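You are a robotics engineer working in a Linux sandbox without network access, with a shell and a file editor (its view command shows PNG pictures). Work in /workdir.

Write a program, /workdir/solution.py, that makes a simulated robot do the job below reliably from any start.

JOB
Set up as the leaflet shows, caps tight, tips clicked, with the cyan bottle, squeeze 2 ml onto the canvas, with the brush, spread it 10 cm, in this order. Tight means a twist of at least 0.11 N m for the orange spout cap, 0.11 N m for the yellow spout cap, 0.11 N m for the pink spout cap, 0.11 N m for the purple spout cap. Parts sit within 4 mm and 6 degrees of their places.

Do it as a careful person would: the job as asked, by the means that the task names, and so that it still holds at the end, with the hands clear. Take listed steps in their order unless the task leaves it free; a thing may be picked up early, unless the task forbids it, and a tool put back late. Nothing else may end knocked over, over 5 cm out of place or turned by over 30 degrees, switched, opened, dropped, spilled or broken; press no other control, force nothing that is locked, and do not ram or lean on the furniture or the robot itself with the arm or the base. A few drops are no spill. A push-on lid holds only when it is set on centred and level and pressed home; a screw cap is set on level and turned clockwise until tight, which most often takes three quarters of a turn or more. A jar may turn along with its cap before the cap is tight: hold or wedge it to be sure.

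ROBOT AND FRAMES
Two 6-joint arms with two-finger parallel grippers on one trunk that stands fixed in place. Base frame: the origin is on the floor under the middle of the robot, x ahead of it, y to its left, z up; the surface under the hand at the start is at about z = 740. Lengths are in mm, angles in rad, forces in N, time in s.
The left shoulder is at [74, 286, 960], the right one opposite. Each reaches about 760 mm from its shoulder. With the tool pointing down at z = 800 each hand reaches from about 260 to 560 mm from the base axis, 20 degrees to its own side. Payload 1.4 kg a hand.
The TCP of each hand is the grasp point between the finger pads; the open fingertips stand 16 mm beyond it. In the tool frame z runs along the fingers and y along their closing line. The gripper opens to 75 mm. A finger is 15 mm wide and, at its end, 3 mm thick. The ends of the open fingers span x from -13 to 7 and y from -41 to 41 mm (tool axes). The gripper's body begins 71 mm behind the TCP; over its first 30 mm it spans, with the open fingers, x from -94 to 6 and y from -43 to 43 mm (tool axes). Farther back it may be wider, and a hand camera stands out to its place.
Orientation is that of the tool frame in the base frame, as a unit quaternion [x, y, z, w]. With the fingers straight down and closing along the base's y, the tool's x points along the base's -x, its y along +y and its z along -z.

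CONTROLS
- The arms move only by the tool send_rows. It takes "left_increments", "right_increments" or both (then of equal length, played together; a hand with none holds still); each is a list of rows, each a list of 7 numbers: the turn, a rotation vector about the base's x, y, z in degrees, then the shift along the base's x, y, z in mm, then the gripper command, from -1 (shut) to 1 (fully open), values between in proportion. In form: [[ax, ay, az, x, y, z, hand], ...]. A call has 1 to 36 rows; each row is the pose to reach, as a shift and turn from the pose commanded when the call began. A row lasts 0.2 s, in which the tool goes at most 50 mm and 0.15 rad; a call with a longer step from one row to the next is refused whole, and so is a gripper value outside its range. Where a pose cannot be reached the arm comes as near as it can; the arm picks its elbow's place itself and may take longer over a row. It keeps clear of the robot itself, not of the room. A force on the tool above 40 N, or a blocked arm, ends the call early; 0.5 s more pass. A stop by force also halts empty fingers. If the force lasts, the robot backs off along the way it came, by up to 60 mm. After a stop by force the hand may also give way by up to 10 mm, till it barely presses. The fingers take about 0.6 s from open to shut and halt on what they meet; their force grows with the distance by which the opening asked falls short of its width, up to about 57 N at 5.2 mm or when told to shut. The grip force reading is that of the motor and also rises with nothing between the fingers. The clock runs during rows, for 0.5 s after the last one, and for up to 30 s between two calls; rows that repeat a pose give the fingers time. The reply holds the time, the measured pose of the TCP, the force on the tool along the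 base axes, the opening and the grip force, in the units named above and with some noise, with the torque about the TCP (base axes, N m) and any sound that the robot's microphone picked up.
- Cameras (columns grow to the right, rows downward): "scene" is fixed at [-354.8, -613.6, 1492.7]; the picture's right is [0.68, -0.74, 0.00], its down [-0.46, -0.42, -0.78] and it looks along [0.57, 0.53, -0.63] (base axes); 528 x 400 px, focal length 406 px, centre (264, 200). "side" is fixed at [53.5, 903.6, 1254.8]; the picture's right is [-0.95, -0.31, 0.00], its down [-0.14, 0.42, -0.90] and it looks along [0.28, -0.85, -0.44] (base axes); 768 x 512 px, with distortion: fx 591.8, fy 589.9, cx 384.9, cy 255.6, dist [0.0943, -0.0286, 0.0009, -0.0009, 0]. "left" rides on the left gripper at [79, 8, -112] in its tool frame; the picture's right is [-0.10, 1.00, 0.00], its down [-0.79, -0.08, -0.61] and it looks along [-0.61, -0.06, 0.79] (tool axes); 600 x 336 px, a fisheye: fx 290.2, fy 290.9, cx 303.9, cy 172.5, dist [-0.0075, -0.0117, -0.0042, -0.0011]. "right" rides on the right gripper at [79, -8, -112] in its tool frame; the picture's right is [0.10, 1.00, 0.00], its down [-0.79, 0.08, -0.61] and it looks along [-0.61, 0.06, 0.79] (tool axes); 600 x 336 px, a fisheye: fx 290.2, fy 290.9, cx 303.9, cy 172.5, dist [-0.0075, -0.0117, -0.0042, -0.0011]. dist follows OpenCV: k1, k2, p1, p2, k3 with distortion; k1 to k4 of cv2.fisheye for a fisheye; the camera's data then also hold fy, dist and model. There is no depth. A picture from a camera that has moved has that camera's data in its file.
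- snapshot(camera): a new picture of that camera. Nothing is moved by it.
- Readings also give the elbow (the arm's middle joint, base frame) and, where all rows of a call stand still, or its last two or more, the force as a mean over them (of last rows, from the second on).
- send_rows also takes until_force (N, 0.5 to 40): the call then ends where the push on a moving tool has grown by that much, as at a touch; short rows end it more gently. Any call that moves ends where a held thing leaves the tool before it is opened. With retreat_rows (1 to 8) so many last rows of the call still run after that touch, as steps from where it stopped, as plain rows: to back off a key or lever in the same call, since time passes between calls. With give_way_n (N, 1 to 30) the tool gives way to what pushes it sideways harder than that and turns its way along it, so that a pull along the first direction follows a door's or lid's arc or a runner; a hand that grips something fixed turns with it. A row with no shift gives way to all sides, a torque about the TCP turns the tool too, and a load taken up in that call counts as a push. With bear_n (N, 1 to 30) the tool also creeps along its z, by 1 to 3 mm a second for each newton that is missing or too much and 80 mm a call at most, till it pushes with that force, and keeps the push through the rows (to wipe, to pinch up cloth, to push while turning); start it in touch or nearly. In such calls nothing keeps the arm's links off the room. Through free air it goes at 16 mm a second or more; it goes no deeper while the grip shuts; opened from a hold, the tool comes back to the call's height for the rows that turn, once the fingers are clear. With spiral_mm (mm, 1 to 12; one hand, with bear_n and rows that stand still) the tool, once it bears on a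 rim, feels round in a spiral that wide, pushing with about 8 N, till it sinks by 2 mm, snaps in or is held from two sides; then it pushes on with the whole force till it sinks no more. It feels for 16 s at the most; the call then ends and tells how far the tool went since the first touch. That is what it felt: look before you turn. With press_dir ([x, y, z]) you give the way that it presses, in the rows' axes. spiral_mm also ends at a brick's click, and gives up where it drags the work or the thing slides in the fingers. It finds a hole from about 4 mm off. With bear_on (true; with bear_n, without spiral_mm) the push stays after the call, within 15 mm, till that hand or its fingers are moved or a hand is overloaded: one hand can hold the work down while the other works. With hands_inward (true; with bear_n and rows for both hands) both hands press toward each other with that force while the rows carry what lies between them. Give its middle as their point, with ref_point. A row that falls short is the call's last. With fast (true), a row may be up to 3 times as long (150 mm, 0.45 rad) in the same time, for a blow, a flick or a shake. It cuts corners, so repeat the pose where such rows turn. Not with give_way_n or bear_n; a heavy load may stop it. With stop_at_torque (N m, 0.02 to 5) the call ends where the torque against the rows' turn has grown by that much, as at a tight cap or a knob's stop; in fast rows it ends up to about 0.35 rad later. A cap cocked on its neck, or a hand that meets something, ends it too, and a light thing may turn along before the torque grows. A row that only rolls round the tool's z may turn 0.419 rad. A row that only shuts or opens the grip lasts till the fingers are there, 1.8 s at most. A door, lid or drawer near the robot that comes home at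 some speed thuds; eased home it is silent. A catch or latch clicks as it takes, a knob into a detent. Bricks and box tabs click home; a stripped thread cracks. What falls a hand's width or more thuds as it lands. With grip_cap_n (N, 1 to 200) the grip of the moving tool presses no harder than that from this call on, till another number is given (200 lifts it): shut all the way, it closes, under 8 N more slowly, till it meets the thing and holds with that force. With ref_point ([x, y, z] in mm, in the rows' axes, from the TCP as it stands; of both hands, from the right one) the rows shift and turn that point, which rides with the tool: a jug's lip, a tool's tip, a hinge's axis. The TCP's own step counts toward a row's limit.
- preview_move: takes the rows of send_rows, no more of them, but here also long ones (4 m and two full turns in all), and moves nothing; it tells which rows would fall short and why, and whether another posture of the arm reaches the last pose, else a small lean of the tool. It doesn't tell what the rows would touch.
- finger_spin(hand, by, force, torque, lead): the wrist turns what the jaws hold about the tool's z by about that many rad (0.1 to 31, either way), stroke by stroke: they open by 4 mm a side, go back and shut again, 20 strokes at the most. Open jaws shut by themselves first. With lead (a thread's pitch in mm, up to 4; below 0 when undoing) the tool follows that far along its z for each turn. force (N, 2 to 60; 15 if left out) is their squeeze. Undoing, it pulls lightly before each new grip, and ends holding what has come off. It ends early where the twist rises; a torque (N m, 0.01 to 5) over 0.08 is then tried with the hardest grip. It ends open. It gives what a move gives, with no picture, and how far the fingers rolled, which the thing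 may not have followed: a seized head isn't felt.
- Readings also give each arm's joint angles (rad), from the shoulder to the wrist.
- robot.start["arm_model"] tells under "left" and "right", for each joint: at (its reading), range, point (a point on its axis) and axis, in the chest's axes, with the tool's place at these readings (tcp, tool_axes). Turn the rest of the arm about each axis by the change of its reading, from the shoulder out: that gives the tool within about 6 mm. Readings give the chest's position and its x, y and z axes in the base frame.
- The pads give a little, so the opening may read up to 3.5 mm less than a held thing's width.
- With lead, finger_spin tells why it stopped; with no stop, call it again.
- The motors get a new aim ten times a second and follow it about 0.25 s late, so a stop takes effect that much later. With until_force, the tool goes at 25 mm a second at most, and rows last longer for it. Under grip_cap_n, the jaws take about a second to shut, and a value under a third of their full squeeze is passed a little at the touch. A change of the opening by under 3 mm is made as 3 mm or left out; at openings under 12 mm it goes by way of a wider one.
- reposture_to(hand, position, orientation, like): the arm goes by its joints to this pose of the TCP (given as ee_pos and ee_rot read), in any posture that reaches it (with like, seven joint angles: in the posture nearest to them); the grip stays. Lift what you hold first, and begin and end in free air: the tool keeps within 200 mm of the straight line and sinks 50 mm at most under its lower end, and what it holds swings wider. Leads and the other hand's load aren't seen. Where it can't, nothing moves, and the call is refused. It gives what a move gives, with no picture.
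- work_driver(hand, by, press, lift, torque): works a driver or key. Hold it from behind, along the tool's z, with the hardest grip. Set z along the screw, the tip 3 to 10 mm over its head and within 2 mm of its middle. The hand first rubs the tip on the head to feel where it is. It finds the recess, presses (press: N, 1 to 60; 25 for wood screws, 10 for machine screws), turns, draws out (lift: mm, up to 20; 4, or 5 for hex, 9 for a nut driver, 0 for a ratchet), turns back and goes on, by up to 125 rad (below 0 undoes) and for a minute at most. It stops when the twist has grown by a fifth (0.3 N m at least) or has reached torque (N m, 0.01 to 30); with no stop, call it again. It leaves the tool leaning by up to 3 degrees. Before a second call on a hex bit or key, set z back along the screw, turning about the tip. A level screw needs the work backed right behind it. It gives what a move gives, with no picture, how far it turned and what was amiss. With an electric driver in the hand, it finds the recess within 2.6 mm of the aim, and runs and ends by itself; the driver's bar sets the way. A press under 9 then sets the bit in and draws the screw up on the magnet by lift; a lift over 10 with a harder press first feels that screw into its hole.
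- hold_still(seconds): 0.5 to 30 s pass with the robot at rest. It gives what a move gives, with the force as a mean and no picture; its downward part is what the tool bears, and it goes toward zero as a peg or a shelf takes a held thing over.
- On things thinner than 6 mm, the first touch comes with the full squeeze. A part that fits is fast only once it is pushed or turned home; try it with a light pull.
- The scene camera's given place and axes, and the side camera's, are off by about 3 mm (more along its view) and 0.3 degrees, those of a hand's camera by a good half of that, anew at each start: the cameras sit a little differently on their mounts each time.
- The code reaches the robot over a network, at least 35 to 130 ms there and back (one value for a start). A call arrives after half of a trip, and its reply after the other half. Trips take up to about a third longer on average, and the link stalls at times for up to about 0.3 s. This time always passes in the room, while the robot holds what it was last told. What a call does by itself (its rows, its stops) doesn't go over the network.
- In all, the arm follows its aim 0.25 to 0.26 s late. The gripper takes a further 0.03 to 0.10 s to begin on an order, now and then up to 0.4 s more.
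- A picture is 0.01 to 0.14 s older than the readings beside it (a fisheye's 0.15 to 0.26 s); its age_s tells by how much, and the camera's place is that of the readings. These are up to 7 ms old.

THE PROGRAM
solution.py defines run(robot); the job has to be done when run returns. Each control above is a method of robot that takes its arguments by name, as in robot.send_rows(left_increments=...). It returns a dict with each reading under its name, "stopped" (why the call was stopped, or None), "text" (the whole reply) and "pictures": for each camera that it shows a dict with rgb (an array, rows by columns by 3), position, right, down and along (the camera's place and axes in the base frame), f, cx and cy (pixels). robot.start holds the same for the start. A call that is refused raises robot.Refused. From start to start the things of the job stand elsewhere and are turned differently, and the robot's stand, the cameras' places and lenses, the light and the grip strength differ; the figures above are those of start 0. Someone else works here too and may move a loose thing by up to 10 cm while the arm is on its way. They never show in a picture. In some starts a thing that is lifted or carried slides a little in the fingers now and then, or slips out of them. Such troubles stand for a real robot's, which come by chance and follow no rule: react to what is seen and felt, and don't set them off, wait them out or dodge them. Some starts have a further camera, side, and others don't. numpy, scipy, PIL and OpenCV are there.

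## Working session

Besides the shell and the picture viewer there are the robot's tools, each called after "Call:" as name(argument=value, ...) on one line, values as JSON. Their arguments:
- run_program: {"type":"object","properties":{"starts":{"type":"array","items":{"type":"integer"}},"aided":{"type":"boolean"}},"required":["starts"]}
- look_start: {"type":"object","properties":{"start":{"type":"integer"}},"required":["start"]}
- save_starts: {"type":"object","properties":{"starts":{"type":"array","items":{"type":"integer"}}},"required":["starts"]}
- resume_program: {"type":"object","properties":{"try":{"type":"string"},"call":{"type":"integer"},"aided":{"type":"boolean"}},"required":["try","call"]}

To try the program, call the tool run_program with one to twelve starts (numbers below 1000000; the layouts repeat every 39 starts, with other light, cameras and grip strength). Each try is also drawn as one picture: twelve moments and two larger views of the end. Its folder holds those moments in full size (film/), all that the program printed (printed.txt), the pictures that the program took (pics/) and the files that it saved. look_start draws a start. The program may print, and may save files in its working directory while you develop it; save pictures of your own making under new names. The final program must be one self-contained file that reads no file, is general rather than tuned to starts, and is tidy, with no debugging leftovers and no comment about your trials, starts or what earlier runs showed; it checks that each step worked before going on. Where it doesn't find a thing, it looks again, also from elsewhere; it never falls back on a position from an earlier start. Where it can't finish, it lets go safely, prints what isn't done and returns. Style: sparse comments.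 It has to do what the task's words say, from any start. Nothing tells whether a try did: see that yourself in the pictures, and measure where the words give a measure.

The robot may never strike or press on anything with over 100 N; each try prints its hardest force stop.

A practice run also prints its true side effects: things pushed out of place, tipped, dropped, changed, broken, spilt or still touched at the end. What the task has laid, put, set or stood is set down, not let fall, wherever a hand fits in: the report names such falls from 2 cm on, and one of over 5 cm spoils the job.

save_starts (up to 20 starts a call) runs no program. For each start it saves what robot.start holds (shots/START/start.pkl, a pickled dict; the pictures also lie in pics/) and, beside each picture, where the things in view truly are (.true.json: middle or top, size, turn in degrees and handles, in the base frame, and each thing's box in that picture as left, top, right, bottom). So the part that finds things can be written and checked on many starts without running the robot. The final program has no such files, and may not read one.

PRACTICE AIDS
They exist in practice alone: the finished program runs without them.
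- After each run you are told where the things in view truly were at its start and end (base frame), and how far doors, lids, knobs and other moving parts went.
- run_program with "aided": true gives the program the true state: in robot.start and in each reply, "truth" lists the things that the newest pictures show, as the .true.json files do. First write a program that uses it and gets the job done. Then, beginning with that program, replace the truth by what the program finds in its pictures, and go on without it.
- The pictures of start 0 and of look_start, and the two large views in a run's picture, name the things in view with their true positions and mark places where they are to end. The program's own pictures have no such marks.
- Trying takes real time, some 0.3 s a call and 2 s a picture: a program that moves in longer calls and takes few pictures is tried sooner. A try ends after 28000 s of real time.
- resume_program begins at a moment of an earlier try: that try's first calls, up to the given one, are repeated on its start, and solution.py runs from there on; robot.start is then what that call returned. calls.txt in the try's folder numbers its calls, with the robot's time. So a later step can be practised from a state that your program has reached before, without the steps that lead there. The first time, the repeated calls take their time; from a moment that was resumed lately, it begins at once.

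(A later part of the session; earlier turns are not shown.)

```bash
cd /workdir/w; cat src/g_job.py src/h_paint.py
```

```text
# ---------------------------------------------------------------- the job

CAP_START, CAP_SEAT, PITCH = 103.3, 97.3, 3.0
CANVAS_LEVEL = MAT + 60.5


def canvas_holds():
    """Level tool poses in the canvas's frame that pinch its edge."""
    edges = [(side * 65, y, 90 + side * 90) for y in np.arange(-112, 113, 16) for side in (1, -1)]
    edges += [(x, side * 125, -90 * side) for x in np.arange(-48, 49, 8) for side in (1, -1)]
    x, y, azimuth, roll = np.array([(x, y, azimuth + swing, roll) for x, y, azimuth in edges
                                    for swing in range(-55, 56, 5) for roll in (90, -90)]).T
    return hand_pose(np.c_[x, y, np.full(len(x), 8.6)], azimuth * DEG, np.pi / 2) @ turn("z", roll * DEG)


def dipped(tool, angle, pivot=None):
    """Points a level tool downward by an angle, about the middle of its pads or another pivot."""
    pivot = apply(tool, (0, 0, 8))[..., 0, :] if pivot is None else pivot
    return swung(tool, pivot, np.cross((0, 0, 1), tool[..., :3, 2]) * np.asarray(angle)[..., None])


class Job(Hands):
    def place_risers(self):
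        waiting = list(self.risers)
        for x, y in FRAMES:
            site = Site(self.tray, shift(x, y, MAT), 5.0)
            riser = min(waiting, key=lambda riser: self.leg(riser, Site(None, riser.pose), site)[0])
            self.move(riser, site)
            waiting.remove(riser)

    def least_dip(self, arm, pose, holds):
        """For each hold on the canvas, how far the hand must point downward to reach it, and at what further cost."""
        dips, costs = np.full((2, len(holds)), np.inf)
        for dip in np.array([0, 3, 5, 7, 10, 13, 16, 20, 24, 28]) * DEG:
            left = np.isinf(dips)
            tools = dipped(pose @ holds[left], dip)
            cost = self.rate_way(arm, np.array([tools, clear_of(self.canvas, tools), shift(0, 0, 35) @ tools]), 36, (self.canvas,))
            dips[left], costs[left] = np.where(cost < 9, dip, np.inf), cost
        return dips, costs

    def place_canvas(self):
        canvas, arm, allowance = self.canvas, self.arms[0], np.zeros(2)
        self.refit(canvas, self.look_at(arm, canvas, TABLE + 230))
        for _ in range(4):
            self.lay_canvas(arm, Site(self.tray, shift(*allowance, CANVAS_LEVEL)))
            if norm(canvas.local[:2, 3]) < 2.6 and abs(heading(canvas.local)) < 2 * DEG:
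                return
            allowance = np.clip(allowance - 0.7 * canvas.local[:2, 3], -6, 6)
        raise Failed("the canvas does not lie in its place")

    def lay_canvas(self, arm, site):
        canvas = self.canvas
        holds = canvas_holds()
        body = np.vstack([HAND_BALLS, np.r_[MOUNTS[arm.side][:3, 3], 18]])
        holds = holds[(canvas.distance(apply(holds, body[:, :3]), np.eye(4)) - body[:, 3]).min(1) > 10]
        end_dips, end_costs = self.least_dip(arm, site.pose, holds)
        holds, end_dips, end_costs = (rows[np.isfinite(end_dips)] for rows in (holds, end_dips, end_costs))
        dips, costs = self.least_dip(arm, canvas.pose, holds)
        best = (costs + end_costs + (0.4 * dips + end_dips) / DEG).argmin()
        hold, dip, end_dip = holds[best], dips[best], end_dips[best]
        DEV.note("canvas hold", hold[:2, 3], np.arctan2(hold[1, 2], hold[0, 2]) / DEG, hold[2, 1], dip / DEG, end_dip / DEG, costs[best], end_costs[best])  # dev

        tool = dipped(canvas.pose @ hold, dip)
        self.travel(arm, arm.motors(clear_of(canvas, tool)), 44)
        DEV.draw(self, self.look(arm), "canvas pick", [canvas])  # dev
        arm.settle(clear_of(canvas, tool, 0.6))
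        arm.wiggle(arm.motors(tool @ shift(0, 0, np.linspace(-24, 0, 8))), np.linspace(1.3, 0.6, 8))
        DEV.note("at grasp", difference(tool, arm.pose) * D6)  # dev
        DEV.draw(self, self.look(arm), "canvas pick", [canvas])  # dev
        arm.grip(0, 200)
        DEV.note("gripped", difference(tool, arm.pose) * D6)  # dev
        rest = canvas.pose[2, 3]
        arm.take(canvas, inverse(hold))
        sunk = rest - apply(arm.target @ canvas.local, canvas.points)[:, 2].min()
        arm.glide(shift(0, 0, sunk + 25) @ arm.target, force=(0, 0, GRIPS["canvas"][3]))

        def level():
            """A canvas that is let down from a slant slides a little away from the hand."""
            tool = site.pose @ inverse(canvas.local)
            return shift(*tool[:2, 2] * -9 * end_dip) @ tool

        corners = apply(self.tray.pose, grid((-58, 58), (-121, 121), [CANVAS_LEVEL]))
        pivot = corners[(corners @ level()[:3, 2]).argmax()]
        self.travel(arm, arm.motors(shift(0, 0, 30) @ dipped(level(), end_dip, pivot)))
        self.watch(arm, apply(canvas.pose, canvas.middle)[0], (), False)
        self.measure(arm, site, True, 3.0)
        for _ in range(3):
            tool = shift(0, 0, 8) @ dipped(level(), end_dip, pivot)
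            arm.settle(tool)
            self.measure(arm, site, True, 1.0)
            miss = difference(arm.pose, shift(0, 0, 8) @ dipped(level(), end_dip, pivot))
            DEV.note("canvas miss", miss * D6)  # dev
            if norm(miss[:2]) < 1.5:
                break
        arm.wiggle(arm.motors(shift(0, 0, np.linspace(7, -2, 7)) @ dipped(level(), end_dip, pivot)), np.linspace(1.2, 0.6, 7))
        DEV.note("touched", difference(arm.pose, dipped(level(), end_dip, pivot)) * D6)  # dev
        DEV.draw(self, self.look(self.other(arm)), "touched", [canvas])  # dev
        share = np.linspace(0, 1, 11)[1:]
        tools = dipped(dipped(level(), end_dip * (1 - share), pivot) , end_dip * share)
        arm.held, arm.bias = None, arm.bare_bias
        arm.play(arm.motors(tools), np.interp(share, (0, 0.3, 0.6, 1), (13, 21, 27, 36)), np.zeros(3), rest=1)
        canvas.put(site.pose, self.tray)
        DEV.draw(self, self.look(self.other(arm)), "lowered", [canvas])  # dev
        arm.glide(clear_of(canvas, arm.target), 8.0)
        view = self.look(self.other(arm))
        self.gauge({canvas: spread((3, 3, 0.5), (0.3, 0.3, 2))}, [view])
        canvas.local = shift(*canvas.local[:2, 3], CANVAS_LEVEL) @ turn("z", heading(canvas.local))
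        DEV.note("PLACED canvas", difference(canvas.local, shift(0, 0, CANVAS_LEVEL)) * D6)  # dev

    def place_bottle(self, k):
        self.move(self.bottles[k], Site(self.tray, shift(*HOLES[k], MAT), RACK_TOP - MAT))

    def sweep(self, cap):
        """The best arm and hold for turning a cap, and the angles between which the hand can swing about it."""
        holds, best = holds_of(cap), (-np.inf,)
        seat = Site(cap.carrier, shift(0, 0, CAP_SEAT), -12)
        for arm in self.arms:
            for hold, tilt, free in zip(holds, TILTS, self.rate(arm, cap, seat, holds) < 9):
                for first in np.flatnonzero(free & ~np.roll(free, 1)):
                    span = 10 * (np.roll(free, -first).argmin() - 1)
                    merit = np.log(min(span, 170) + 1) - 1.5 * tilt ** 2
                    if merit > best[0]:
                        best = merit, arm, hold, 10 * first * DEG, (10 * first + span) * DEG
        if len(best) < 2 or best[3] == best[4]:
            raise Failed(f"the {cap.name} cannot be turned")
        DEV.note("sweep", best[1].side, 180 - lean(best[2]) / DEG, best[3] / DEG, best[4] / DEG)  # dev
        return best[1:]

    def cap_height(self, arm, cap):
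        self.gauge({**self.stack(cap.carrier), cap: spread((0.3, 0.3, 2.5), (0.5, 0.5, 0.01))}, [self.look(arm)])
        cap.local = shift(0, 0, cap.local[2, 3])
        DEV.note("cap height", cap.local[2, 3])  # dev
        return cap.local[2, 3]

    def stroke(self, arm, tool, start, end, press, hard):
        """Grips the cap, turns it while pressing the bottle down so that it stays, lets go and swings back."""
        count = int(np.ceil(abs(end - start) / 0.11))
        if hard:
            angles, loads = np.linspace(start, end, 11), np.interp(np.arange(11), (0, 2, 6, 7, 10), (0, 0.5, 1, 1, 0))
        else:
            angles, loads = np.r_[start, start, np.linspace(start, end, count + 1), end, end], np.r_[0, 0.6, np.ones(count + 1), 0.4, 0]
        back = end + (start - end) * ramp(abs(end - start), 0.125)
        openings = np.r_[np.zeros(len(angles) + 1), np.full(len(back) + 1, 45)]
        angles, loads = np.r_[angles, end, end, back], press * np.r_[loads, np.zeros(len(back) + 2)]
        if not arm.play(arm.motors(tool(angles, -loads / 6)), openings, np.outer(loads, (0, 0, -1)), grip_cap_n=200):
            arm.grip(45)
            arm.glide(tool(start, 1), 24.0)
            arm.settle(tool(start, 1))

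    def screw(self, cap):
        arm, hold, low, high = self.sweep(cap)
        base = cap.carrier.pose

        def tool(angle, height=0.0):
            return shift(*cap.pose[:3, 3]) @ shift(0, 0, height) @ turn("z", heading(base) + angle) @ hold

        self.travel(arm, arm.motors(tool(high, 24)), 45)
        self.look(arm)
        arm.settle(tool(high, 1))
        for _ in range(4):
            needed = (self.cap_height(arm, cap) - CAP_SEAT) / PITCH * 2 * np.pi
            if needed < 0.8:
                break
            for _ in range(int(np.ceil(min(needed + 0.8, 8) / (high - low)))):
                self.stroke(arm, tool, high, low, 8, False)
                cap.local = shift(0, 0, max(cap.local[2, 3] - PITCH * (high - low) / (2 * np.pi), CAP_SEAT))
            self.calibration.loosen_tray(1.0, 0.2)
        DEV.truth(self, cap)  # dev
        middle, half = (low + high) / 2, min((high - low) / 2, 22 * DEG)
        arm.play(arm.motors(tool(np.linspace(high, middle + half, 2 + int((high - middle - half) / 0.12)))))
        DEV.torque(self, arm, tool, middle + half, middle - half)  # dev
        give = norm(difference(*links(arm.goal + np.array([arm.windup(arm.goal, np.array([0, 0, -1.0])), np.zeros(6)]))[-1])[:3])
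        DEV.note("give", give)  # dev
        for _ in range(3):
            self.stroke(arm, tool, middle + half, middle - half, min(24, 195 / give), True)
            DEV.truth(self, cap)  # dev
        self.cap_height(arm, cap)
        cap.local = shift(0, 0, CAP_SEAT)
        arm.glide(tool(middle + half, RISE))

    def fit_cap(self, k):
        self.move(self.caps[k], Site(self.bottles[k], shift(0, 0, CAP_START), 110 - CAP_START))
        DEV.save(self, f"cap_on{k}")  # dev
        self.screw(self.caps[k])

    def fit_tip(self, k):
        self.move(self.tips[k], Site(self.caps[k], shift(0, 0, 29.5), 10.5, snap=True))

    def place_cup(self):
        self.move(self.cup, Site(self.tray, shift(*HOLES[4], MAT), RACK_TOP - MAT))


# ---------------------------------------------------------------- painting

NOZZLE, BRISTLES = shift(0, 0, -158), shift(-122, 0, -2)
CANVAS_TOP = CANVAS_LEVEL + 17.6
DOSE, STROKE = 2.4, 140.0
CELL = 0.5


def paint_patch(view, surface, halves, place, hiders):
    """The cells of a level surface that the patch of cyan paint nearest to a place on it covers."""
    xs, ys = (np.arange(-half, half, CELL) for half in halves)
    cells = grid(xs, ys, [1.0]).reshape(len(xs), len(ys), 3)
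    pixels = view.project(apply(surface, cells))
    shown = view.sample(view.clear * (1 - view.silhouette([hull for thing in hiders for hull in thing.hulls()], 3)), pixels, False) > 0
    labels, count = ndimage.label(ndimage.binary_opening((view.sample(view.layer("teal"), pixels) > 0.5) & shown, iterations=3))
    if count == 0:
        return np.zeros((0, 3))
    nearness = np.exp(-(norm(cells[..., :2] - place[:2]) / 25) ** 2)
    patch = labels == 1 + ndimage.sum(nearness, labels, np.arange(count) + 1).argmax()
    around = ndimage.binary_dilation(patch, iterations=8) & shown
    red = view.sample(view.layer("colour")[..., 0].copy(), pixels)
    edge = (np.median(red[patch]) + np.median(red[ndimage.binary_dilation(around, iterations=4) & ~around])) / 2
    patch = ndimage.binary_fill_holes(around & (red < edge) | ndimage.binary_erosion(patch, iterations=3))
    DEV.patch(view, pixels, patch)  # dev
    return cells[patch]


def volume_of(cells):
    """A blob of this paint grows thicker as it grows wider."""
    return 7.3e-4 * (len(cells) * CELL ** 2) ** 1.25


class Painter(Job):
    def plan_squeeze(self, place):
        """The best way to hold the cyan bottle's nozzle over a place: (cost, arm, hold, the bottle's pose there)."""
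        azimuth, dip, spin = grid(np.arange(0, 360, 15), (30, 40, 50, 60), np.arange(0, 360, 15)).T * DEG
        poses = shift(*place + (0, 0, 32)) @ turn("z", azimuth) @ turn("y", np.pi / 2 + dip) @ turn("z", spin) @ NOZZLE
        arm, holds, best = self.nearest(self.cyan), holds_of(self.cyan, TILTS[TILTS > 44 * DEG]), (np.inf,)
        for hold, costs in zip(holds, self.rate(arm, self.cyan, Site(None, self.cyan.pose), holds)):
            there = self.rate_way(arm, (poses @ hold)[None], 45, (self.cyan,)) + 8 * (np.pi / 2 - dip) ** 2
            if costs.min() + there.min() < best[0]:
                spin = spins_of(self.cyan)[costs.argmin()]
                best = costs.min() + there.min(), arm, spin @ hold, poses[there.argmin()] @ inverse(spin), dip[there.argmin()] / DEG
        return best

    def plan_stroke(self, start, end):
        """The best way to drag the bristles from start to end: (cost, arm, hold, the brush's slant)."""
        azimuth, pitch = grid(np.arange(0, 360, 12), (22, 30, 40)).T * DEG
        slants = turn("z", azimuth) @ turn("y", pitch) @ BRISTLES
        trailing = np.c_[np.cos(azimuth), np.sin(azimuth)] @ (start - end)[:2] / norm(start - end)
        way = shift(*np.array([start, (start + end) / 2, end, start + (0, 0, 30), end + (0, 0, 30)]).T)[:, None] @ slants
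        holds = holds_of(self.brush, TILTS[:-3])
        holds, best = np.vstack([holds, turn("z", np.pi) @ holds]), (np.inf,)
        for arm in self.arms:
            for hold, cost in zip(holds, self.rate(arm, self.brush, Site(None, self.brush.pose), holds)[:, 0]):
                if cost < best[0]:
                    there = self.rate_way(arm, way @ hold, 18, (self.brush,)) + (np.pi - lean(slants @ hold)) ** 2
                    there += np.where(trailing > -0.1, 3 * (1 - trailing) ** 2, np.inf) + 6 * (pitch - 35 * DEG) ** 2
                    if cost + there.min() < best[0]:
                        best = cost + there.min(), arm, hold, slants[there.argmin()]
        return best

    def plan_painting(self):
        """Where on the canvas the paint is to go, and where the stroke is to end."""
        options = []
        for side in 1, -1:
            ends = np.array([(-15, side * 65, 17.6), (-15, side * (65 - STROKE), 17.6)])
            start, end = apply(self.canvas.pose, ends)
            a, b = self.plan_squeeze(start), self.plan_stroke(start, end)
            DEV.note("painting", side, a[0], a[-1], b[0], *([b[1].side, 180 - lean(b[2]) / DEG, heading(b[3]) / DEG, lean(b[3]) / DEG, 180 - lean(b[3] @ b[2]) / DEG] if len(b) > 1 else []))  # dev
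            options.append((a[0] + b[0], ends))
        return min(options, key=lambda option: option[0])[1]

    def dose(self, arm, surface, halves, spot):
        """Squeezes in short pulses till the blob is big enough; gives its cells."""
        squeeze, volume = 8.0, 0.0
        for _ in range(16):
            arm.grip(0, squeeze)
            arm.send(np.tile(np.r_[arm.aim, 0], (4, 1)), grip_cap_n=GRIPS["squeeze bottle"][2])
            cells = paint_patch(self.look(self.other(arm)), surface, halves, spot, [self.cyan, arm.fingers()])
            gain, volume = volume_of(cells) - volume, volume_of(cells)
            DEV.note("DOSE", squeeze, "area", len(cells) * CELL ** 2, "volume", volume, cells.mean(0) if len(cells) else "")  # dev
            if volume > DOSE - 0.15:
                return cells
            squeeze += 1.0 * (gain < 0.15)
        raise Failed("too little paint came out")

    def squeeze_paint(self):
        self.locate(self.cyan, 2.0)
        self.spot, self.stroke_end = self.plan_painting()
        place = apply(self.canvas.pose, self.spot)[0]
        _, arm, hold, pose, _ = self.plan_squeeze(place)
        self.pick(arm, self.cyan, hold)
        home = Site(None, self.cyan.former, keyed=True)
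        self.travel(arm, arm.motors(pose @ inverse(self.cyan.local)))
        self.watch(arm, place, (self.canvas,), False)
        DEV.draw(self, self.look(self.other(arm)), "before", [self.cyan])  # dev
        cells = self.dose(arm, self.canvas.pose @ shift(0, 0, 17.6), (60, 123), self.spot)
        self.spot = np.r_[cells.mean(0)[:2], 17.6]
        self.set_down(arm, home)

    def spread_paint(self):
        brush = self.brush
        self.locate(brush, 2.0)
        way = (self.stroke_end - self.spot) * (0, 1, 0)
        way /= norm(way)
        start, end = apply(self.canvas.pose, [self.spot - 18 * way, self.spot + STROKE * way])
        _, arm, hold, slant = self.plan_stroke(start, end)
        self.pick(arm, brush, hold)
        home = Site(None, brush.former, keyed=True)

        def tool(share, height):
            return shift(0, 0, height) @ shift(*(start + np.multiply.outer(share, end - start)).T) @ slant @ inverse(brush.local)

        self.travel(arm, arm.motors(tool(0, 30)))
        self.watch(arm, apply(self.canvas.pose, (0, 0, 18))[0], (self.canvas,), False)
        for depth in 2, 5:
            self.measure(arm, Site(None, np.eye(4)), True, 2.0)
            arm.settle(tool(0, 10))
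            shares = np.r_[np.zeros(4), np.linspace(0, 1, 25)]
            arm.wiggle(arm.motors(tool(shares, np.interp(np.arange(29), (0, 3), (7, -depth)))), np.full(29, 1.0))
            DEV.both(self, arm, "stroked", [brush])  # dev
            arm.glide(tool(1, 30))
            self.travel(arm, arm.motors(tool(0, 30)))
            view = self.look(self.other(arm))
            cells = paint_patch(view, self.canvas.pose @ shift(0, 0, 17.6), (60, 123), self.spot, [brush, arm.fingers()])
            self.gauge({self.canvas: spread((3, 3, 0.1), (0.1, 0.1, 2))}, [view])
            DEV.note("SMEAR", ((cells - self.spot) @ way).max() if len(cells) else 0, "canvas", self.canvas.local[:2, 3])  # dev
        self.set_down(arm, home)
```

```bash
cd /workdir/runs; for s in 27 5; do echo == $s; grep -E "TORQUE|give|cap height|TRUTH|pressed|slipped on|sweep|plan |TEXT|SAVED|entered|PLACED" 023_start$s/log.txt | cut -c1-220; done; ls 023_start27
```

```text
== 27
[26 t48 c53] SAVED survey call 26
[26 t48 c53] plan orange bottle 2.09 left direct 50.00
[40 t110 c55] entered 0 [-1.28  0.81 10.34]
[45 t115 c55] PLACED orange bottle (np.float64(0.9918440421422322), np.float64(120.0)) [-0.94  0.25  0.25  0.14  0.13 40.  ]
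[45 t115 c55] SAVED bottle call 45
[45 t115 c55] plan orange cap 2.07 left direct 37.00
[49 t126 c55]   TEXT ["left hand out of reach, approached as far as the arm can: row 6 (row 6: the arm would meet the robot's body; short by 5.0 mm and 0.017 rad)"]
[50 t128 c55]   TEXT ["left hand out of reach, approached as far as the arm can: row 3 (row 3: the arm would meet the robot's body; short by 5.0 mm and 0.0 rad)"]
[60 t149 c56] entered 0 [-0.21 -0.13  2.64]
[65 t152 c57] PLACED orange cap (np.float64(0.9785737980876053), np.float64(114.0)) [ 0.17  0.   -0.55 -0.1  -0.14 80.19]
[65 t152 c57] SAVED cap_on0 call 65
[65 t152 c57] sweep left 0.00 200.00 430.00
[69 t162 c57] cap height 103.08
[76 t198 c58] cap height 99.32
[83 t234 c58] cap height 97.61
[84 t234 c58]    TRUTH short orange bottle [508.0, 236.0, 809.0] -62.00 0
[84 t234 c58]    TRUTH orange spout cap [508.0, 236.0, 871.0] -66.00 0
[84 t234 c58]    TRUTH orange spout tip [348.0, -144.0, 749.0] 78.00 0
[87 t242 c58] TORQUE 0 [-0.21 -0.35  3.32 -0.29  0.05  0.1 ]
[88 t242 c58]    TRUTH short orange bottle [507.0, 237.0, 809.0] -106.00 0
[88 t242 c58]    TRUTH orange spout cap [507.0, 237.0, 871.0] -110.00 0
[88 t242 c58]    TRUTH orange spout tip [348.0, -144.0, 749.0] 78.00 0
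[92 t250 c58] TORQUE 8 [-0.35 -0.06  0.69 -0.13  0.22  0.17]
[93 t250 c58]    TRUTH short orange bottle [507.0, 235.0, 809.0] -148.00 0
[93 t250 c58]    TRUTH orange spout cap [507.0, 235.0, 871.0] -152.00 1
[93 t250 c58]    TRUTH orange spout tip [348.0, -144.0, 749.0] 78.00 0
[97 t258 c58] TORQUE 16 [-0.26 -0.56  1.08 -0.19  0.14  0.24]
[98 t258 c58]    TRUTH short orange bottle [507.0, 236.0, 809.0] 176.00 1
[98 t258 c58]    TRUTH orange spout cap [507.0, 237.0, 871.0] 165.00 1
[98 t258 c58]    TRUTH orange spout tip [348.0, -144.0, 749.0] 78.00 0
[102 t266 c58] TORQUE 24 [-0.26 -0.22  0.06 -0.07  0.21  0.35]
[103 t266 c58]    TRUTH short orange bottle [507.0, 236.0, 809.0] 146.00 1
[103 t266 c58]    TRUTH orange spout cap [506.0, 236.0, 871.0] 123.00 1
[103 t266 c58]    TRUTH orange spout tip [348.0, -144.0, 749.0] 78.00 0
[105 t270 c58] give 3.13
[107 t276 c58]    TRUTH short orange bottle [508.0, 237.0, 809.0] 100.00 0
[107 t276 c58]    TRUTH orange spout cap [508.0, 237.0, 871.0] 78.00 0
[107 t276 c58]    TRUTH orange spout tip [348.0, -144.0, 749.0] 78.00 0
[109 t281 c58]    TRUTH short orange bottle [509.0, 237.0, 809.0] 57.00 0
[109 t281 c58]    TRUTH orange spout cap [509.0, 237.0, 871.0] 35.00 0
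[109 t281 c58]    TRUTH orange spout tip [348.0, -144.0, 749.0] 78.00 0
[111 t287 c58]    TRUTH short orange bottle [508.0, 237.0, 809.0] 15.00 0
[111 t287 c58]    TRUTH orange spout cap [508.0, 237.0, 871.0] -8.00 0
[111 t287 c58]    TRUTH orange spout tip [348.0, -144.0, 749.0] 78.00 0
[112 t287 c59] cap height 97.55
[113 t289 c59] SAVED cap call 113
[113 t289 c59] plan orange tip 2.61 left direct 46.00
[134 t333 c62] slipped on [ 1.17 -0.48 10.29  0.14 -0.31  0.02]
[137 t336 c62]   TEXT ['heard: snap']
[137 t336 c62] pressed 13 [-0.82  0.03  0.62 -0.23 -0.14  0.02]
[144 t340 c63] PLACED orange tip (np.float64(0.991835763377528), np.float64(62.0)) [ 0.27 -0.06  0.42  0.32 -0.7  20.01]
[144 t340 c63] SAVED tip call 144
[144 t340 c63] plan drip cup 0.81 right direct 24.00
[158 t370 c64] entered 0 [-0.35  0.66 11.72]
[163 t374 c64] PLACED drip cup (np.float64(0.6217500437860903), np.float64(115.0)) [-0.8  -0.2   0.29 -0.17  0.82 30.02]
[165 t383 c64] SAVED end call 165
== 5
[26 t49 c47] SAVED survey call 26
[26 t49 c48] plan orange bottle 8.27 right [388.83 -99.84] 16.00
[40 t108 c50] plan orange bottle 1.76 left direct 46.00
[58 t147 c51] entered 0 [-0.39  0.33 11.3 ]
[63 t151 c52] PLACED orange bottle (np.float64(0.8452566285287181), np.float64(124.0)) [-0.21  0.12 -0.03  0.19  0.35 79.89]
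[63 t151 c52] SAVED bottle call 63
[63 t151 c52] plan orange cap 2.66 left direct 42.00
[81 t187 c54] entered 0 [-0.86 -0.99 -0.74]
[86 t191 c55] PLACED orange cap (np.float64(0.8885813000005319), np.float64(109.0)) [  0.42  -0.01  -0.5   -0.23  -1.3  -10.  ]
[86 t191 c55] SAVED cap_on0 call 86
[86 t191 c55] sweep left 42.00 230.00 310.00
[90 t199 c55] cap height 102.47
[97 t246 c55] cap height 98.52
[101 t270 c56] cap height 96.84
[102 t270 c56]    TRUTH short orange bottle [657.0, 186.0, 809.0] -39.00 0
[102 t270 c56]    TRUTH orange spout cap [657.0, 186.0, 871.0] 82.00 0
[102 t270 c56]    TRUTH orange spout tip [655.0, -391.0, 749.0] -26.00 0
[103 t271 c56] give 8.56
[105 t278 c56]    TRUTH short orange bottle [657.0, 186.0, 809.0] -64.00 0
[105 t278 c56]    TRUTH orange spout cap [657.0, 186.0, 871.0] 38.00 0
[105 t278 c56]    TRUTH orange spout tip [655.0, -391.0, 749.0] -26.00 0
[107 t284 c56]    TRUTH short orange bottle [657.0, 185.0, 809.0] -107.00 0
[107 t284 c56]    TRUTH orange spout cap [657.0, 185.0, 871.0] -6.00 0
[107 t284 c56]    TRUTH orange spout tip [655.0, -391.0, 749.0] -26.00 0
[109 t290 c56]    TRUTH short orange bottle [657.0, 186.0, 809.0] -151.00 0
[109 t290 c56]    TRUTH orange spout cap [657.0, 187.0, 871.0] -49.00 0
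[109 t290 c56]    TRUTH orange spout tip [655.0, -391.0, 749.0] -26.00 0
[110 t290 c56] cap height 96.82
[111 t292 c56] SAVED cap call 111
[113 t297 c58] plan orange tip 14.13 right [ 387.66 -100.18] 37.00
[129 t335 c59] plan orange tip 2.58 left direct 46.00
[144 t370 c61] slipped on [ 3.83 -1.12 10.63 -0.4  -1.08  0.11]
[147 t373 c61] pressed 13 [ 5.98 -1.11  9.98 -0.38 -1.86 -0.12]
[154 t381 c61] slipped on [ 1.5  -0.38 10.65 -0.13 -0.29 -0.02]
[157 t385 c62]   TEXT ['heard: snap']
[157 t385 c62] pressed 13 [ 1.63  0.62  0.71 -0.14 -0.31 -0.02]
[164 t388 c62] PLACED orange tip (np.float64(0.9869295808135486), np.float64(61.0)) [ 0.17 -0.05  0.46 -0.51 -0.76 49.98]
[164 t388 c62] SAVED tip call 164
[164 t388 c62] plan drip cup 2.22 right direct 50.00
[178 t414 c63] entered 0 [ 0.27  1.74 14.65]
[183 t418 c64] PLACED drip cup (np.float64(0.7088447146945529), np.float64(36.0)) [-0.27 -0.35  0.29 -0.28 -0.06  9.99]
[185 t428 c64] SAVED end call 185
calls.txt
film
film.png
log.txt
pics
printed.txt
replies.pkl
solution.py
state_bottle.pkl
state_cap.pkl
state_cap_on0.pkl
state_end.pkl
state_survey.pkl
state_tip.pkl
v
```

```bash
cd /workdir/w; cat t32.py; ls; cat ed.py; cat mock.py; cat t20.py
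```

```text
from t30 import *
use='off0 off1 off2 off3 off4 off5 foot0 foot1 foot2 cam0 cam1 cam2 camr0 camr1 camr2 tw0y tw0x sag3 sag1 sgn4 play0 sgn3 tw3x sag4 play4'.split()
L,mu,s,h,e=fit(use,20); idx=[names.index(k) for k in use]; v=s**2; h=h**2
for (y,A,base,K),(f,rows) in zip(runs,D):
    B=A[:,:,idx]; C=base+sum(a*k for a,k in zip(h,K))+sum((B[:,i]*v)@B[:,i].T for i in(0,1)); al=np.linalg.solve(C,y-B.sum(1)@mu)
    x=[mu+v*(B[:,i].T@al) for i in(0,1)]
    print(f[10:-6].ljust(12),len(rows),'  '.join(f'{k} {x[0][use.index(k)]:5.2f} {x[1][use.index(k)]:5.2f}' for k in('tw0y','tw0x','off1','off2','off3','foot2','tw3x','camr0','cam2')))
a.png
b.png
ba.py
ba_P.npy
build.py
c.png
colors.py
crop.py
d.png
dev.py
devhooks.py
dump.py
dumpl.py
dumpv.py
e.png
e1.py
e2.py
ed.py
errfit.py
errs.py
exp1.py
exp2.py
exp3.py
fit1.pkl
full.py
geo.py
kin.py
lag.pkl
lib0.py
mock.py
mont.py
src
src_old1
src_old2
startviews.pkl
t1.py
t10.py
t11.py
t12.py
t13.py
t14.py
t15.py
t16.py
t17.py
t18.py
t19.py
t2.py
t20.py
t21.py
t22.py
t23.py
t24.py
t25.py
t26.py
t27.py
t28.py
t29.py
t3.py
t30.py
t31.py
t32.py
t4.py
t5.py
t6.py
t7.py
t8.py
t9.py
trayfit.py
truth.py
v005.pkl
x1.py
x2.py
x3.py
x4.py
x5.py
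x6.py
x7.py
xc.py
y1.py
y2.py
y3.py
def edit(p,*pairs):
    p='/workdir/w/src/'+p if '/' not in p else p
    s=open(p).read()
    for pair in pairs:
        if len(pair)==2:
            a,b=pair; assert a in s,(p,a); s=s.replace(a,b)
        else:
            a,e,b=pair; i=s.index(a); j=s.index(e,i) if e else len(s); s=s[:i]+b+s[j:]
    open(p,'w').write(s)
import sys
extra=sys.argv[1:]
from dev import *
import full
class Mock:
    class Refused(Exception): pass
    def __init__(self,start):
        self.start=start; self.t=0; self.w=None; self.n=0
        self.pose={s:rigid(start[s+'_ee_pos'],Rotation.from_quat(start[s+'_ee_rot']).as_matrix()) for s in FEET}; self.gap={s:75. for s in FEET}
    def reply(self):
        r=dict(t=self.t,stopped=None,text='heard: snap',pictures={})
        for a in self.w.arms:
            s=a.side; P=FEET[s]@links(a.goal)[-1]
            r.update({s+'_ee_pos':P[:3,3],s+'_ee_rot':Rotation.from_matrix(P[:3,:3]).as_quat(),s+'_finger_gap':self.gap[s],s+'_grip_force':0,s+'_ft_force':[0,0,0],s+'_wrist_torque':[0,0,0]})
        return r
    def send_rows(self,**kw):
        for a in self.w.arms:
            rows=kw.get(a.side+'_increments')
            if rows:
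                R=np.array(rows); assert len(R)<=36 and np.abs(R[:,6]).max()<=1 and np.isfinite(R).all()
                P=nudged(np.eye(4),np.vstack([np.zeros(6),np.c_[R[:,3:6],R[:,:3]*DEG]])); d=difference(P[1:],P[:-1])
                assert norm(d[:,:3]).max()<=50 and norm(d[:,3:]).max()<=0.15,(norm(d[:,:3]).max(),norm(d[:,3:]).max())
                self.t+=0.2*len(R)+0.65; g=(R[-1,6]+1)*37.5
                near=[t for t in self.w.things if t.local is not None and t.distance(a.pose[None,:3,3]+8*a.pose[:3,2])[0]<4]
                if near: g=max(g,GRIPS[min(near,key=lambda t:t.distance(a.pose[None,:3,3]+8*a.pose[:3,2])[0]).kind][0]-1)
                self.gap[a.side]=g
        return self.reply()
    def hold_still(self,seconds): self.t+=seconds; return self.reply()
    def snapshot(self,camera):
        r=self.reply(); p=dict(self.start['pictures'][camera]); self.n+=1
        if camera in FEET:
            a=self.w.arms[camera=='right']; C=FEET[camera]@links(a.q)[-1]@MOUNTS[camera]
            p.update(position=C[:3,3],right=C[:3,0],down=C[:3,1],along=C[:3,2])
        p['rgb']=np.full_like(p['rgb'],128); r['pictures']={camera:p}; return r
def mock_world(state,s,cls=None):
    os.makedirs('/tmp/mock',exist_ok=True); m=Mock(load(s)); w=thaw(state,m); w.__class__=cls or Painter; m.w=w; os.chdir('/tmp/mock')
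    for t in w.things:
        n=Thing(t.name,t.kind,t.paint); keep={k:getattr(t,k) for k in('carrier','local','doubt','lost')}; t.__dict__.update(n.__dict__); t.__dict__.update(keep)
    for a in w.arms: a.held_gap=0; a.squeeze=0
    DEV.both=DEV.torque=DEV.patch=lambda *a:None
    full.World.place_view=lambda self,v:False; full.likeness=lambda *a:(0.9,50); DEV.draw=lambda *a,**k:None; DEV.save=lambda *a:None
    return w,m
from mock import *
run=sys.argv[1]; s=int(run.split('start')[1])
w,m=mock_world(f'/workdir/runs/{run}/state_survey.pkl',s%39)
def ch(arm,cap): return cap.local[2,3]
w.cap_height=ch
full.paint_patch=lambda view,surface,halves,place,hiders: np.tile(np.r_[place[:2],1.],(2700,1))
def timed(f,*a):
    t,c,n=m.t,time.process_time(),m.n; f(*a); print(f.__name__,a,'sim %.0f cpu %.1f pics %d'%(m.t-t,time.process_time()-c,m.n-n),flush=True)
timed(w.place_risers); timed(w.place_canvas)
for f in (w.place_bottle,w.fit_cap,w.fit_tip):
    for k in range(4): timed(f,k)
timed(w.place_cup); timed(w.squeeze_paint); timed(w.spread_paint); print(m.t,m.n,time.process_time())
```

```bash
cd /workdir/w; cat t29.py; cat t30.py; cat t31.py; cat dumpl.py; cat dev.py
```

```text
from dev import *
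from scipy.optimize import minimize
def frames(q):
    f0=turn('z',q[0]); s=f0@shift(20.); f1=s@turn('y',q[1]); e=f1@shift(0.,0,UPPER_ARM); f2=e@turn('y',q[2]-np.pi/2); p=f2@shift(245.,0,60); f3=p@turn('y',q[3]); y=f3@shift(74.); f4=y@turn('z',q[4]); f5=f4@turn('x',q[5])
    return [np.eye(4),f0,f1,f2,f3,f4,f5]
AX=[2,1,1,1,2,0]
def features(side,q,drift,cam,cal,held):
    F=[cal.foot(side)@f for f in frames(q)]; out={}
    def rot(k,a): w=F[k][:3,a]; return np.r_[np.cross(w,cam[:3,3]-F[k][:3,3]),w]*DEG
    def tr(k,a): return np.r_[F[k][:3,a],0,0,0]
    g=gravity_load(q)
    for j in range(6):
        J=rot(j+1,AX[j]); out[f'off{j}']=J; out[f'play{j}']=J*drift[j]; out[f'scale{j}']=J*q[j]; out[f'sq{j}']=J*(q[j]-(0,.5,1.6,.5,0,0)[j])**2
        if j: out[f'sag{j}']=J*g[j]; out[f'sgn{j}']=J*np.tanh(g[j]/0.05)
        if j: out[f'held{j}']=J*(held in('bottle','canvas','squeeze bottle'))*np.cross(cam[:3,3]-F[j+1][:3,3],(0,0,-1e-3))@F[j+1][:3,AX[j]] if False else J*((held in('bottle','canvas','squeeze bottle'))*float(np.cross(cam[:3,3]-F[j+1][:3,3],(0,0,-1e-3))@F[j+1][:3,AX[j]]))
    for a in range(3): out[f'foot{a}']=tr(0,a)
    for k in range(0,6):
        for a in range(3):
            if k==0 and a<2 or k and a!=AX[k-1]: out[f'tw{k}{"xyz"[a]}']=rot(k,a)
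    out['len1']=tr(1,0); out['len1y']=tr(1,1); out['len2']=tr(2,2); out['len3']=tr(3,0); out['len4']=tr(4,0)
    T=cal.foot(side)@links(q)[-1]
    for a in range(3): out[f'cam{a}']=np.r_[T[:3,a],0,0,0]; out[f'camr{a}']=np.r_[0,0,0,T[:3,a]*DEG]
    return out,np.array([rot(j+1,AX[j]) for j in range(6)]).T
D=[]
for f in sorted(glob.glob('/tmp/dump/*.sight')):
    S=pickle.load(open(f,'rb')); cal=Calibration()
    for rnd in range(2):
        cal.covariance=np.diag(cal.SCALE**2)
        for s in S: 
            P=cal.tray()@inverse(s['tray']); cal.learn(s['side'],s['q'],s['drift'],P@s['pose'],s['info'],s['pull'])
    rows=[]
    for s in S:
        cam=cal.tool(s['side'],s['q'],s['drift'])@cal.mount(s['side']); m=cal.tray()@inverse(s['tray'])@s['pose']
        I=s['info']+np.linalg.inv(spread(30,5)); R=np.linalg.inv(I); r=difference(m,cam)-R@s['pull']
        ft,J=features(s['side'],s['q']+cal.joint_error(s['side'],s['q'],s['drift']),s['drift'],cam,cal,s['held']); part=cal.part(s['side'])
        # add back what the fit has explained
        for j in range(6):
            r=r+ft[f'off{j}']*part[j]/DEG-ft[f'play{j}']*part[12+j]/DEG+(ft[f'sag{j}']*part[6+j]/DEG if j else 0)
        for a in range(3): r=r+ft[f'foot{a}']*part[18+a]+ft[f'cam{a}']*part[21+a]+ft[f'camr{a}']*part[24+a]/DEG
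        tr=np.array([[1,0,0,0,0,0],[0,1,0,0,0,0],np.r_[np.cross((0,0,1),cam[:3,3]-cal.tray()[:3,3]),0,0,1]*DEG]).T
        rows.append(dict(side=s['side'],r=r,R=R,ft=ft,J=J,tr=tr,call=s['call'],q=s['q']))
    D.append((f,rows))
pickle.dump(D,open('/tmp/dump/lin.pkl','wb'))
import pickle,numpy as np,sys
from scipy.linalg import block_diag,cho_factor,cho_solve
np.set_printoptions(precision=2,suppress=True,linewidth=170)
D=pickle.load(open('/tmp/dump/lin.pkl','rb')); names=list(D[0][1][0]['ft']); n=len(names)
runs=[]
for f,rows in D:
    N=len(rows); y=np.concatenate([r['r'] for r in rows]); A=np.zeros((6*N,2,n))
    for i,r in enumerate(rows): A[6*i:6*i+6,int(r['side']=='right')]=np.array([r['ft'][k] for k in names]).T
    T=np.vstack([r['tr'] for r in rows]); t=np.repeat([max(r['call']-26,0) for r in rows],6)
    base=block_diag(*[r['R'] for r in rows])+T@np.diag([70,90,3.])**2@T.T; walk=(T@np.diag([1,1,.04])@T.T)*np.minimum.outer(t,t)
    jit=[block_diag(*[np.outer(r['J'][:,j],r['J'][:,j]) for r in rows]) for j in range(6)]
    iso=[np.kron(np.eye(N),np.diag([1,1,1,0,0,0.])),np.kron(np.eye(N),np.diag([0,0,0,1,1,1.])*(np.pi/180)**2)]
    runs.append((y,A,base,[walk]+jit+iso))
def fit(use,iters=60):
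    idx=[names.index(k) for k in use]; v=np.array([4. if k[:3]=='off' else 30. if k[:4]=='foot' else 1 if k[:3] in('len','cam') else .03 for k in use]); h=np.r_[.003,np.full(6,.005),.09,.0016]; mu=np.zeros(len(idx))
    for it in range(iters):
        L=0; num=np.zeros(len(v)); den=num.copy(); hn=np.zeros(9); hd=hn.copy(); H=np.eye(len(v))*1e-2; b=np.zeros(len(v))
        for y,A,base,K in runs:
            B=A[:,:,idx]; M=B.sum(1); C=base+sum(a*k for a,k in zip(h,K))+sum((B[:,s]*v)@B[:,s].T for s in(0,1))
            c=cho_factor(C); Ci=cho_solve(c,np.eye(len(y))); r=y-M@mu; al=Ci@r; L+=-.5*r@al-np.log(np.diag(c[0])).sum()
            for s in(0,1): num+=(B[:,s].T@al)**2; den+=((Ci@B[:,s])*B[:,s]).sum(0)
            hn+=[al@k@al for k in K]; hd+=[(Ci*k).sum() for k in K]; H+=M.T@Ci@M; b+=M.T@Ci@y
        mu=np.linalg.solve(H,b); v=v*(num/(den+1e-12)+1e-6)**.8; h*=(hn/hd)**.7
    return L,mu,np.sqrt(v),np.sqrt(h),np.sqrt(np.linalg.inv(H).diagonal())
base=[k for k in names if k[:3] in('off','pla','sag','foo','cam')]
def show(use,it=25):
    L,mu,s,h,e=fit(use,it); print('L',L,'walk/jit',h); print('  '.join(f'{k}={m:.2f}({ee:.2f})±{ss:.2f}' for k,m,ss,ee in zip(use,mu,s,e)),flush=True)
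if __name__=='__main__':
    show(base); show(names)
import os; os.environ['OMP_NUM_THREADS']=os.environ['OPENBLAS_NUM_THREADS']='1'
from t30 import *
core=['off0','off1','off2','off3','off4','off5','foot0','foot1','foot2','cam0','cam1','cam2','camr0','camr1','camr2','tw0y','tw0x']
def score(use):
    return fit(use,9)[0]
from multiprocessing import Pool
use=list(core); pool=Pool(2); cur=score(use); print(cur)
cand=[k for k in names if k not in use and k not in('sgn1','sgn2','tw1y','len1y','tw4z')]
for step in range(9):
    L=pool.map(score,[use+[k] for k in cand]); o=np.argsort(L)[::-1]; print([(cand[i],round(L[i]-cur,1)) for i in o[:6]],flush=True)
    if L[o[0]]-cur<6: break
    use.append(cand[o[0]]); gains=np.array(L)-cur; cur=L[o[0]]; cand=[cand[i] for i in o[1:max(14,len(o)*2//3)]]
show(use,40)
"""replay a run with its own code and dump the tray sightings"""
import sys,os,pickle,types,cv2
exec(open('/workdir/w/dumpv.py').read().split("old=M.DEV.viewed")[0])
S=[]; old=M.Calibration.learn; ol=M.Calibration.loosen_tray
def learn(self,side,q,drift,pose,information,pull):
    w=getattr(M.DEV,'world',None); held=w and w.arms[side=='right'].held
    S.append(dict(side=side,q=q,drift=drift+0*q,pose=pose,info=information,pull=pull,tray=self.tray(),call=M.DEV.calls,held=held and held.kind)); return old(self,side,q,drift,pose,information,pull)
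M.Calibration.learn=learn
for k in ('both','patch'): 
    if k=='patch': setattr(M.DEV,k,lambda *a:None)
try: M.run(Replay())
except BaseException as e: print(run,'ended',repr(e))
pickle.dump(S,open(f'/tmp/dump/{run}.sight','wb')); print(run,len(S))
import sys,glob,pickle,json
sys.path.insert(0,'/workdir/w')
src=''.join(open(f).read() for f in sorted(glob.glob('/workdir/w/src/*.py')))+open('/workdir/w/devhooks.py').read()
open('/workdir/w/full.py','w').write(src)
from full import *
from truth import truth
from mont import mont
from PIL import Image, ImageDraw
np.set_printoptions(precision=2,suppress=True,linewidth=170)
def load(s): return pickle.load(open(f'/workdir/shots/{s}/start.pkl','rb'))
def true_tray(s):
    c=[t['centre'] for t in truth(s) if t['name']=='canvas'][0]; return shift(c[0]-81.6,c[1]-335.1,0.)
FOOT=FEET
def lock(cal,h,q,drift,p,gap,white,wide):
    pose,doubt=cal.expect(h,q,drift); v=View(p,pose,doubt); v.hand=h; v.gap=gap; tray=cal.tray()
    v.clear&=1-v.silhouette(finger_hulls(gap),4,MOUNTS[h])
    if h in white: v.white=white[h]
    st=None; big=np.sqrt(doubt.diagonal()[:3].max())>3 or np.sqrt(doubt.diagonal()[3:].max())>0.7*DEG
    if big: st=nudged(pose,search(lambda x:tray_match(v,tray,nudged(pose,x),v.clear*0),doubt,count=1200 if wide else 300))
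    f=fit_camera(v,tray,st,reaches=(8,5,3,2) if big else (5,3,2)); v.share=0 if f is None else f[3]; v.step=np.zeros(6)
    if v.share>0.5:
        v.step=difference(f[0],pose)*[1,1,1,57.3,57.3,57.3]
        v.pose=cal.learn(h,q,drift,*f[:3]); v.doubt=np.linalg.inv(np.linalg.inv(doubt)+f[1])
        if h not in white and v.balance(apply(cal.tray(),BARE_TABLE)): white[h]=v.white
    v.q=q; v.drift=drift
    return v
def old_views(run,s,verbose=False):
    D=pickle.load(open(f'/workdir/runs/{run}/data.pkl','rb'))
    cal=Calibration(); white={}
    for rnd in range(2):
        out=[]; prev={}; cal.covariance=np.diag(cal.SCALE**2) if rnd==0 else cal.covariance
        for i,p in enumerate(D['pics']):
            h=p['cam']
            if h not in FEET: continue
            L=D['log'][p['log']]; q=solve_joints(inverse(FEET[h])@View.stated_pose(p)@inverse(MOUNTS[h]))
            drift=np.clip((q-prev.get(h,q))/0.01,-1,1); prev[h]=q
            v=lock(cal,h,q,drift,p,L[h+'_finger_gap'],white,i==0); v.i=i; out.append(v)
            if verbose and rnd==0: print(i,h,'share %.2f'%v.share,v.step,cal.x[-3:]*[1,1,57.3])
    return out,cal
def true_things(s,T=None):
    out=[]
    for t in T or truth(s):
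        n=t['name']; w=n.split()
        kind,paint={'stool':('riser','sky'),'canvas':('canvas','marble'),'small':('cup','hollow')}.get(w[0]) or (('bottle',w[1]) if w[0]=='short' else (w[2],w[0]))
        th=Thing(n,kind,paint); c=t['centre']
        th.put(shift(c[0],c[1],t['foot_top_z'][0])@turn('z',(t['yaw']+(90 if kind=='canvas' else 0))*DEG)); out.append(th)
    return out
def kit():
    L=[Thing('canvas','canvas','marble'),Thing('brush','brush','orange')]+[Thing(f'riser {i}','riser','sky') for i in range(4)]
    L+=[Thing('cyan bottle','squeeze bottle','teal')]+[Thing(c+' bottle','bottle',c) for c in COLOURS]+[Thing('cup','cup','hollow')]
    return L+[Thing(c+' '+k,k,c) for k in('cap','tip') for c in COLOURS]
def draw(v,things,scale=1.5,others=None):
    im=Image.fromarray(v.rgb).resize((int(v.rgb.shape[1]*scale),int(v.rgb.shape[0]*scale)),Image.BICUBIC); d=ImageDraw.Draw(im)
    for t in things:
        if t.pose is None: continue
        for paint,pts,n,dep in outline(v,t,t.pose,[o for o in (others or things) if o.pose is not None]):
            for x,y in (v.project(apply(t.pose,pts))+0.5)*scale-0.5: d.point((x,y),fill=(0,255,0))
    return im.rotate(180) if v.fisheye else im
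def survey_offline(V,T,verbose=True,s=None):
    tray=Thing('tray','tray'); tray.put(T); known=[tray]; K=kit(); TT=true_things(s) if s is not None else []
    def allowed(p):
        x,y,_=apply(inverse(T),p)[0]; return -200<x<330 and -680<y<600 and not(-87<x and abs(y)<175)
    res=[]
    for t in K:
        t0=time.time(); r=find(t,V,790. if t.kind=='canvas' else TABLE,known,allowed)
        if r is None: res.append((t.name,0,None,None)); verbose and print(t.name,'NONE'); continue
        if r[0]>0.3: t.put(r[1]); t.doubt=r[2]; known.append(t)
        c=[u for u in TT if u.kind==t.kind and u.paint==t.paint]; e=None
        if c:
            P=true_tray(s)@inverse(T)@r[1]; u=min(c,key=lambda u:norm(u.pose[:2,3]-P[:2,3])); e=np.r_[P[:3,3]-u.pose[:3,3],wrap(heading(P)-heading(u.pose),np.pi/2)/DEG if t.kind in HEADINGS else 0]
        res.append((t.name,r[0],r[1],e))
        if verbose: print(t.name.ljust(14),'%.2f'%r[0],r[1][:3,3].round(1),'%.0f'%(heading(r[1])/DEG),e,np.sqrt(r[2].diagonal()[:2]),'%.2fs'%(time.time()-t0))
    return known,res
import time

def replies(run):
    out=[]
    with open(f'/workdir/runs/{run}/replies.pkl','rb') as f:
        while True:
            try: out.append(pickle.load(f))
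            except EOFError: break
    return out
class Replay:
    class Refused(Exception): pass
    def __init__(self,run,skip=0):
        self.R=replies(run); self.start=self.R[0][2]; self.i=1+skip
    def __getattr__(self,name):
        if name.startswith('__'): raise AttributeError(name)
        def call(**kw):
            n,k,r=self.R[self.i]; self.i+=1; assert n==name,(n,name,self.i)
            r=dict(r); r['pictures']={c:dict(p,rgb=cv2.imdecode(p['rgb'],1)) for c,p in r['pictures'].items()}
            return r
        return call
import full, os
def replay_survey(run):
    os.makedirs('/tmp/rp',exist_ok=True); os.chdir('/tmp/rp'); keep=[]
    w=World(Replay(run)); DEV.surveyed=lambda w,v: keep.extend(v); w.survey(); os.chdir('/workdir/w'); return w,keep
def views_of(run,state,skip=lambda i:False):
    """all hand views of a run, placed with the calibration of a saved state"""
    w=thaw(f'/workdir/runs/{state}'); out=[]; gap={}
    for t in w.things: t.local=None
    for i,(n,k,r) in enumerate(replies(run)):
        for s in FEET: gap[s]=r.get(s+'_finger_gap',gap.get(s))
        if n=='snapshot' and k['camera'] in FEET and not skip(i):
            s=k['camera']; p=r['pictures'][s]; p=dict(p,rgb=cv2.imdecode(p['rgb'],1))
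            q=solve_joints(inverse(FEET[s])@View.stated_pose(p)@inverse(MOUNTS[s])); pose,doubt=w.calibration.expect(s,q,0*q)
            v=View(p,pose,doubt+spread(.7,.1)); v.clear&=1-v.silhouette(finger_hulls(gap[s]),3,w.calibration.mount(s)); v.white=w.white[s]; v.side=s; v.call=i; v.gap=gap[s]; v.q=q
            f=fit_camera(v,w.tray.pose); v.share=0 if f is None else f[3]
            if v.share>0.5: v.pose=f[0]
            v.cache={}; out.append(v)
    return w,out
```

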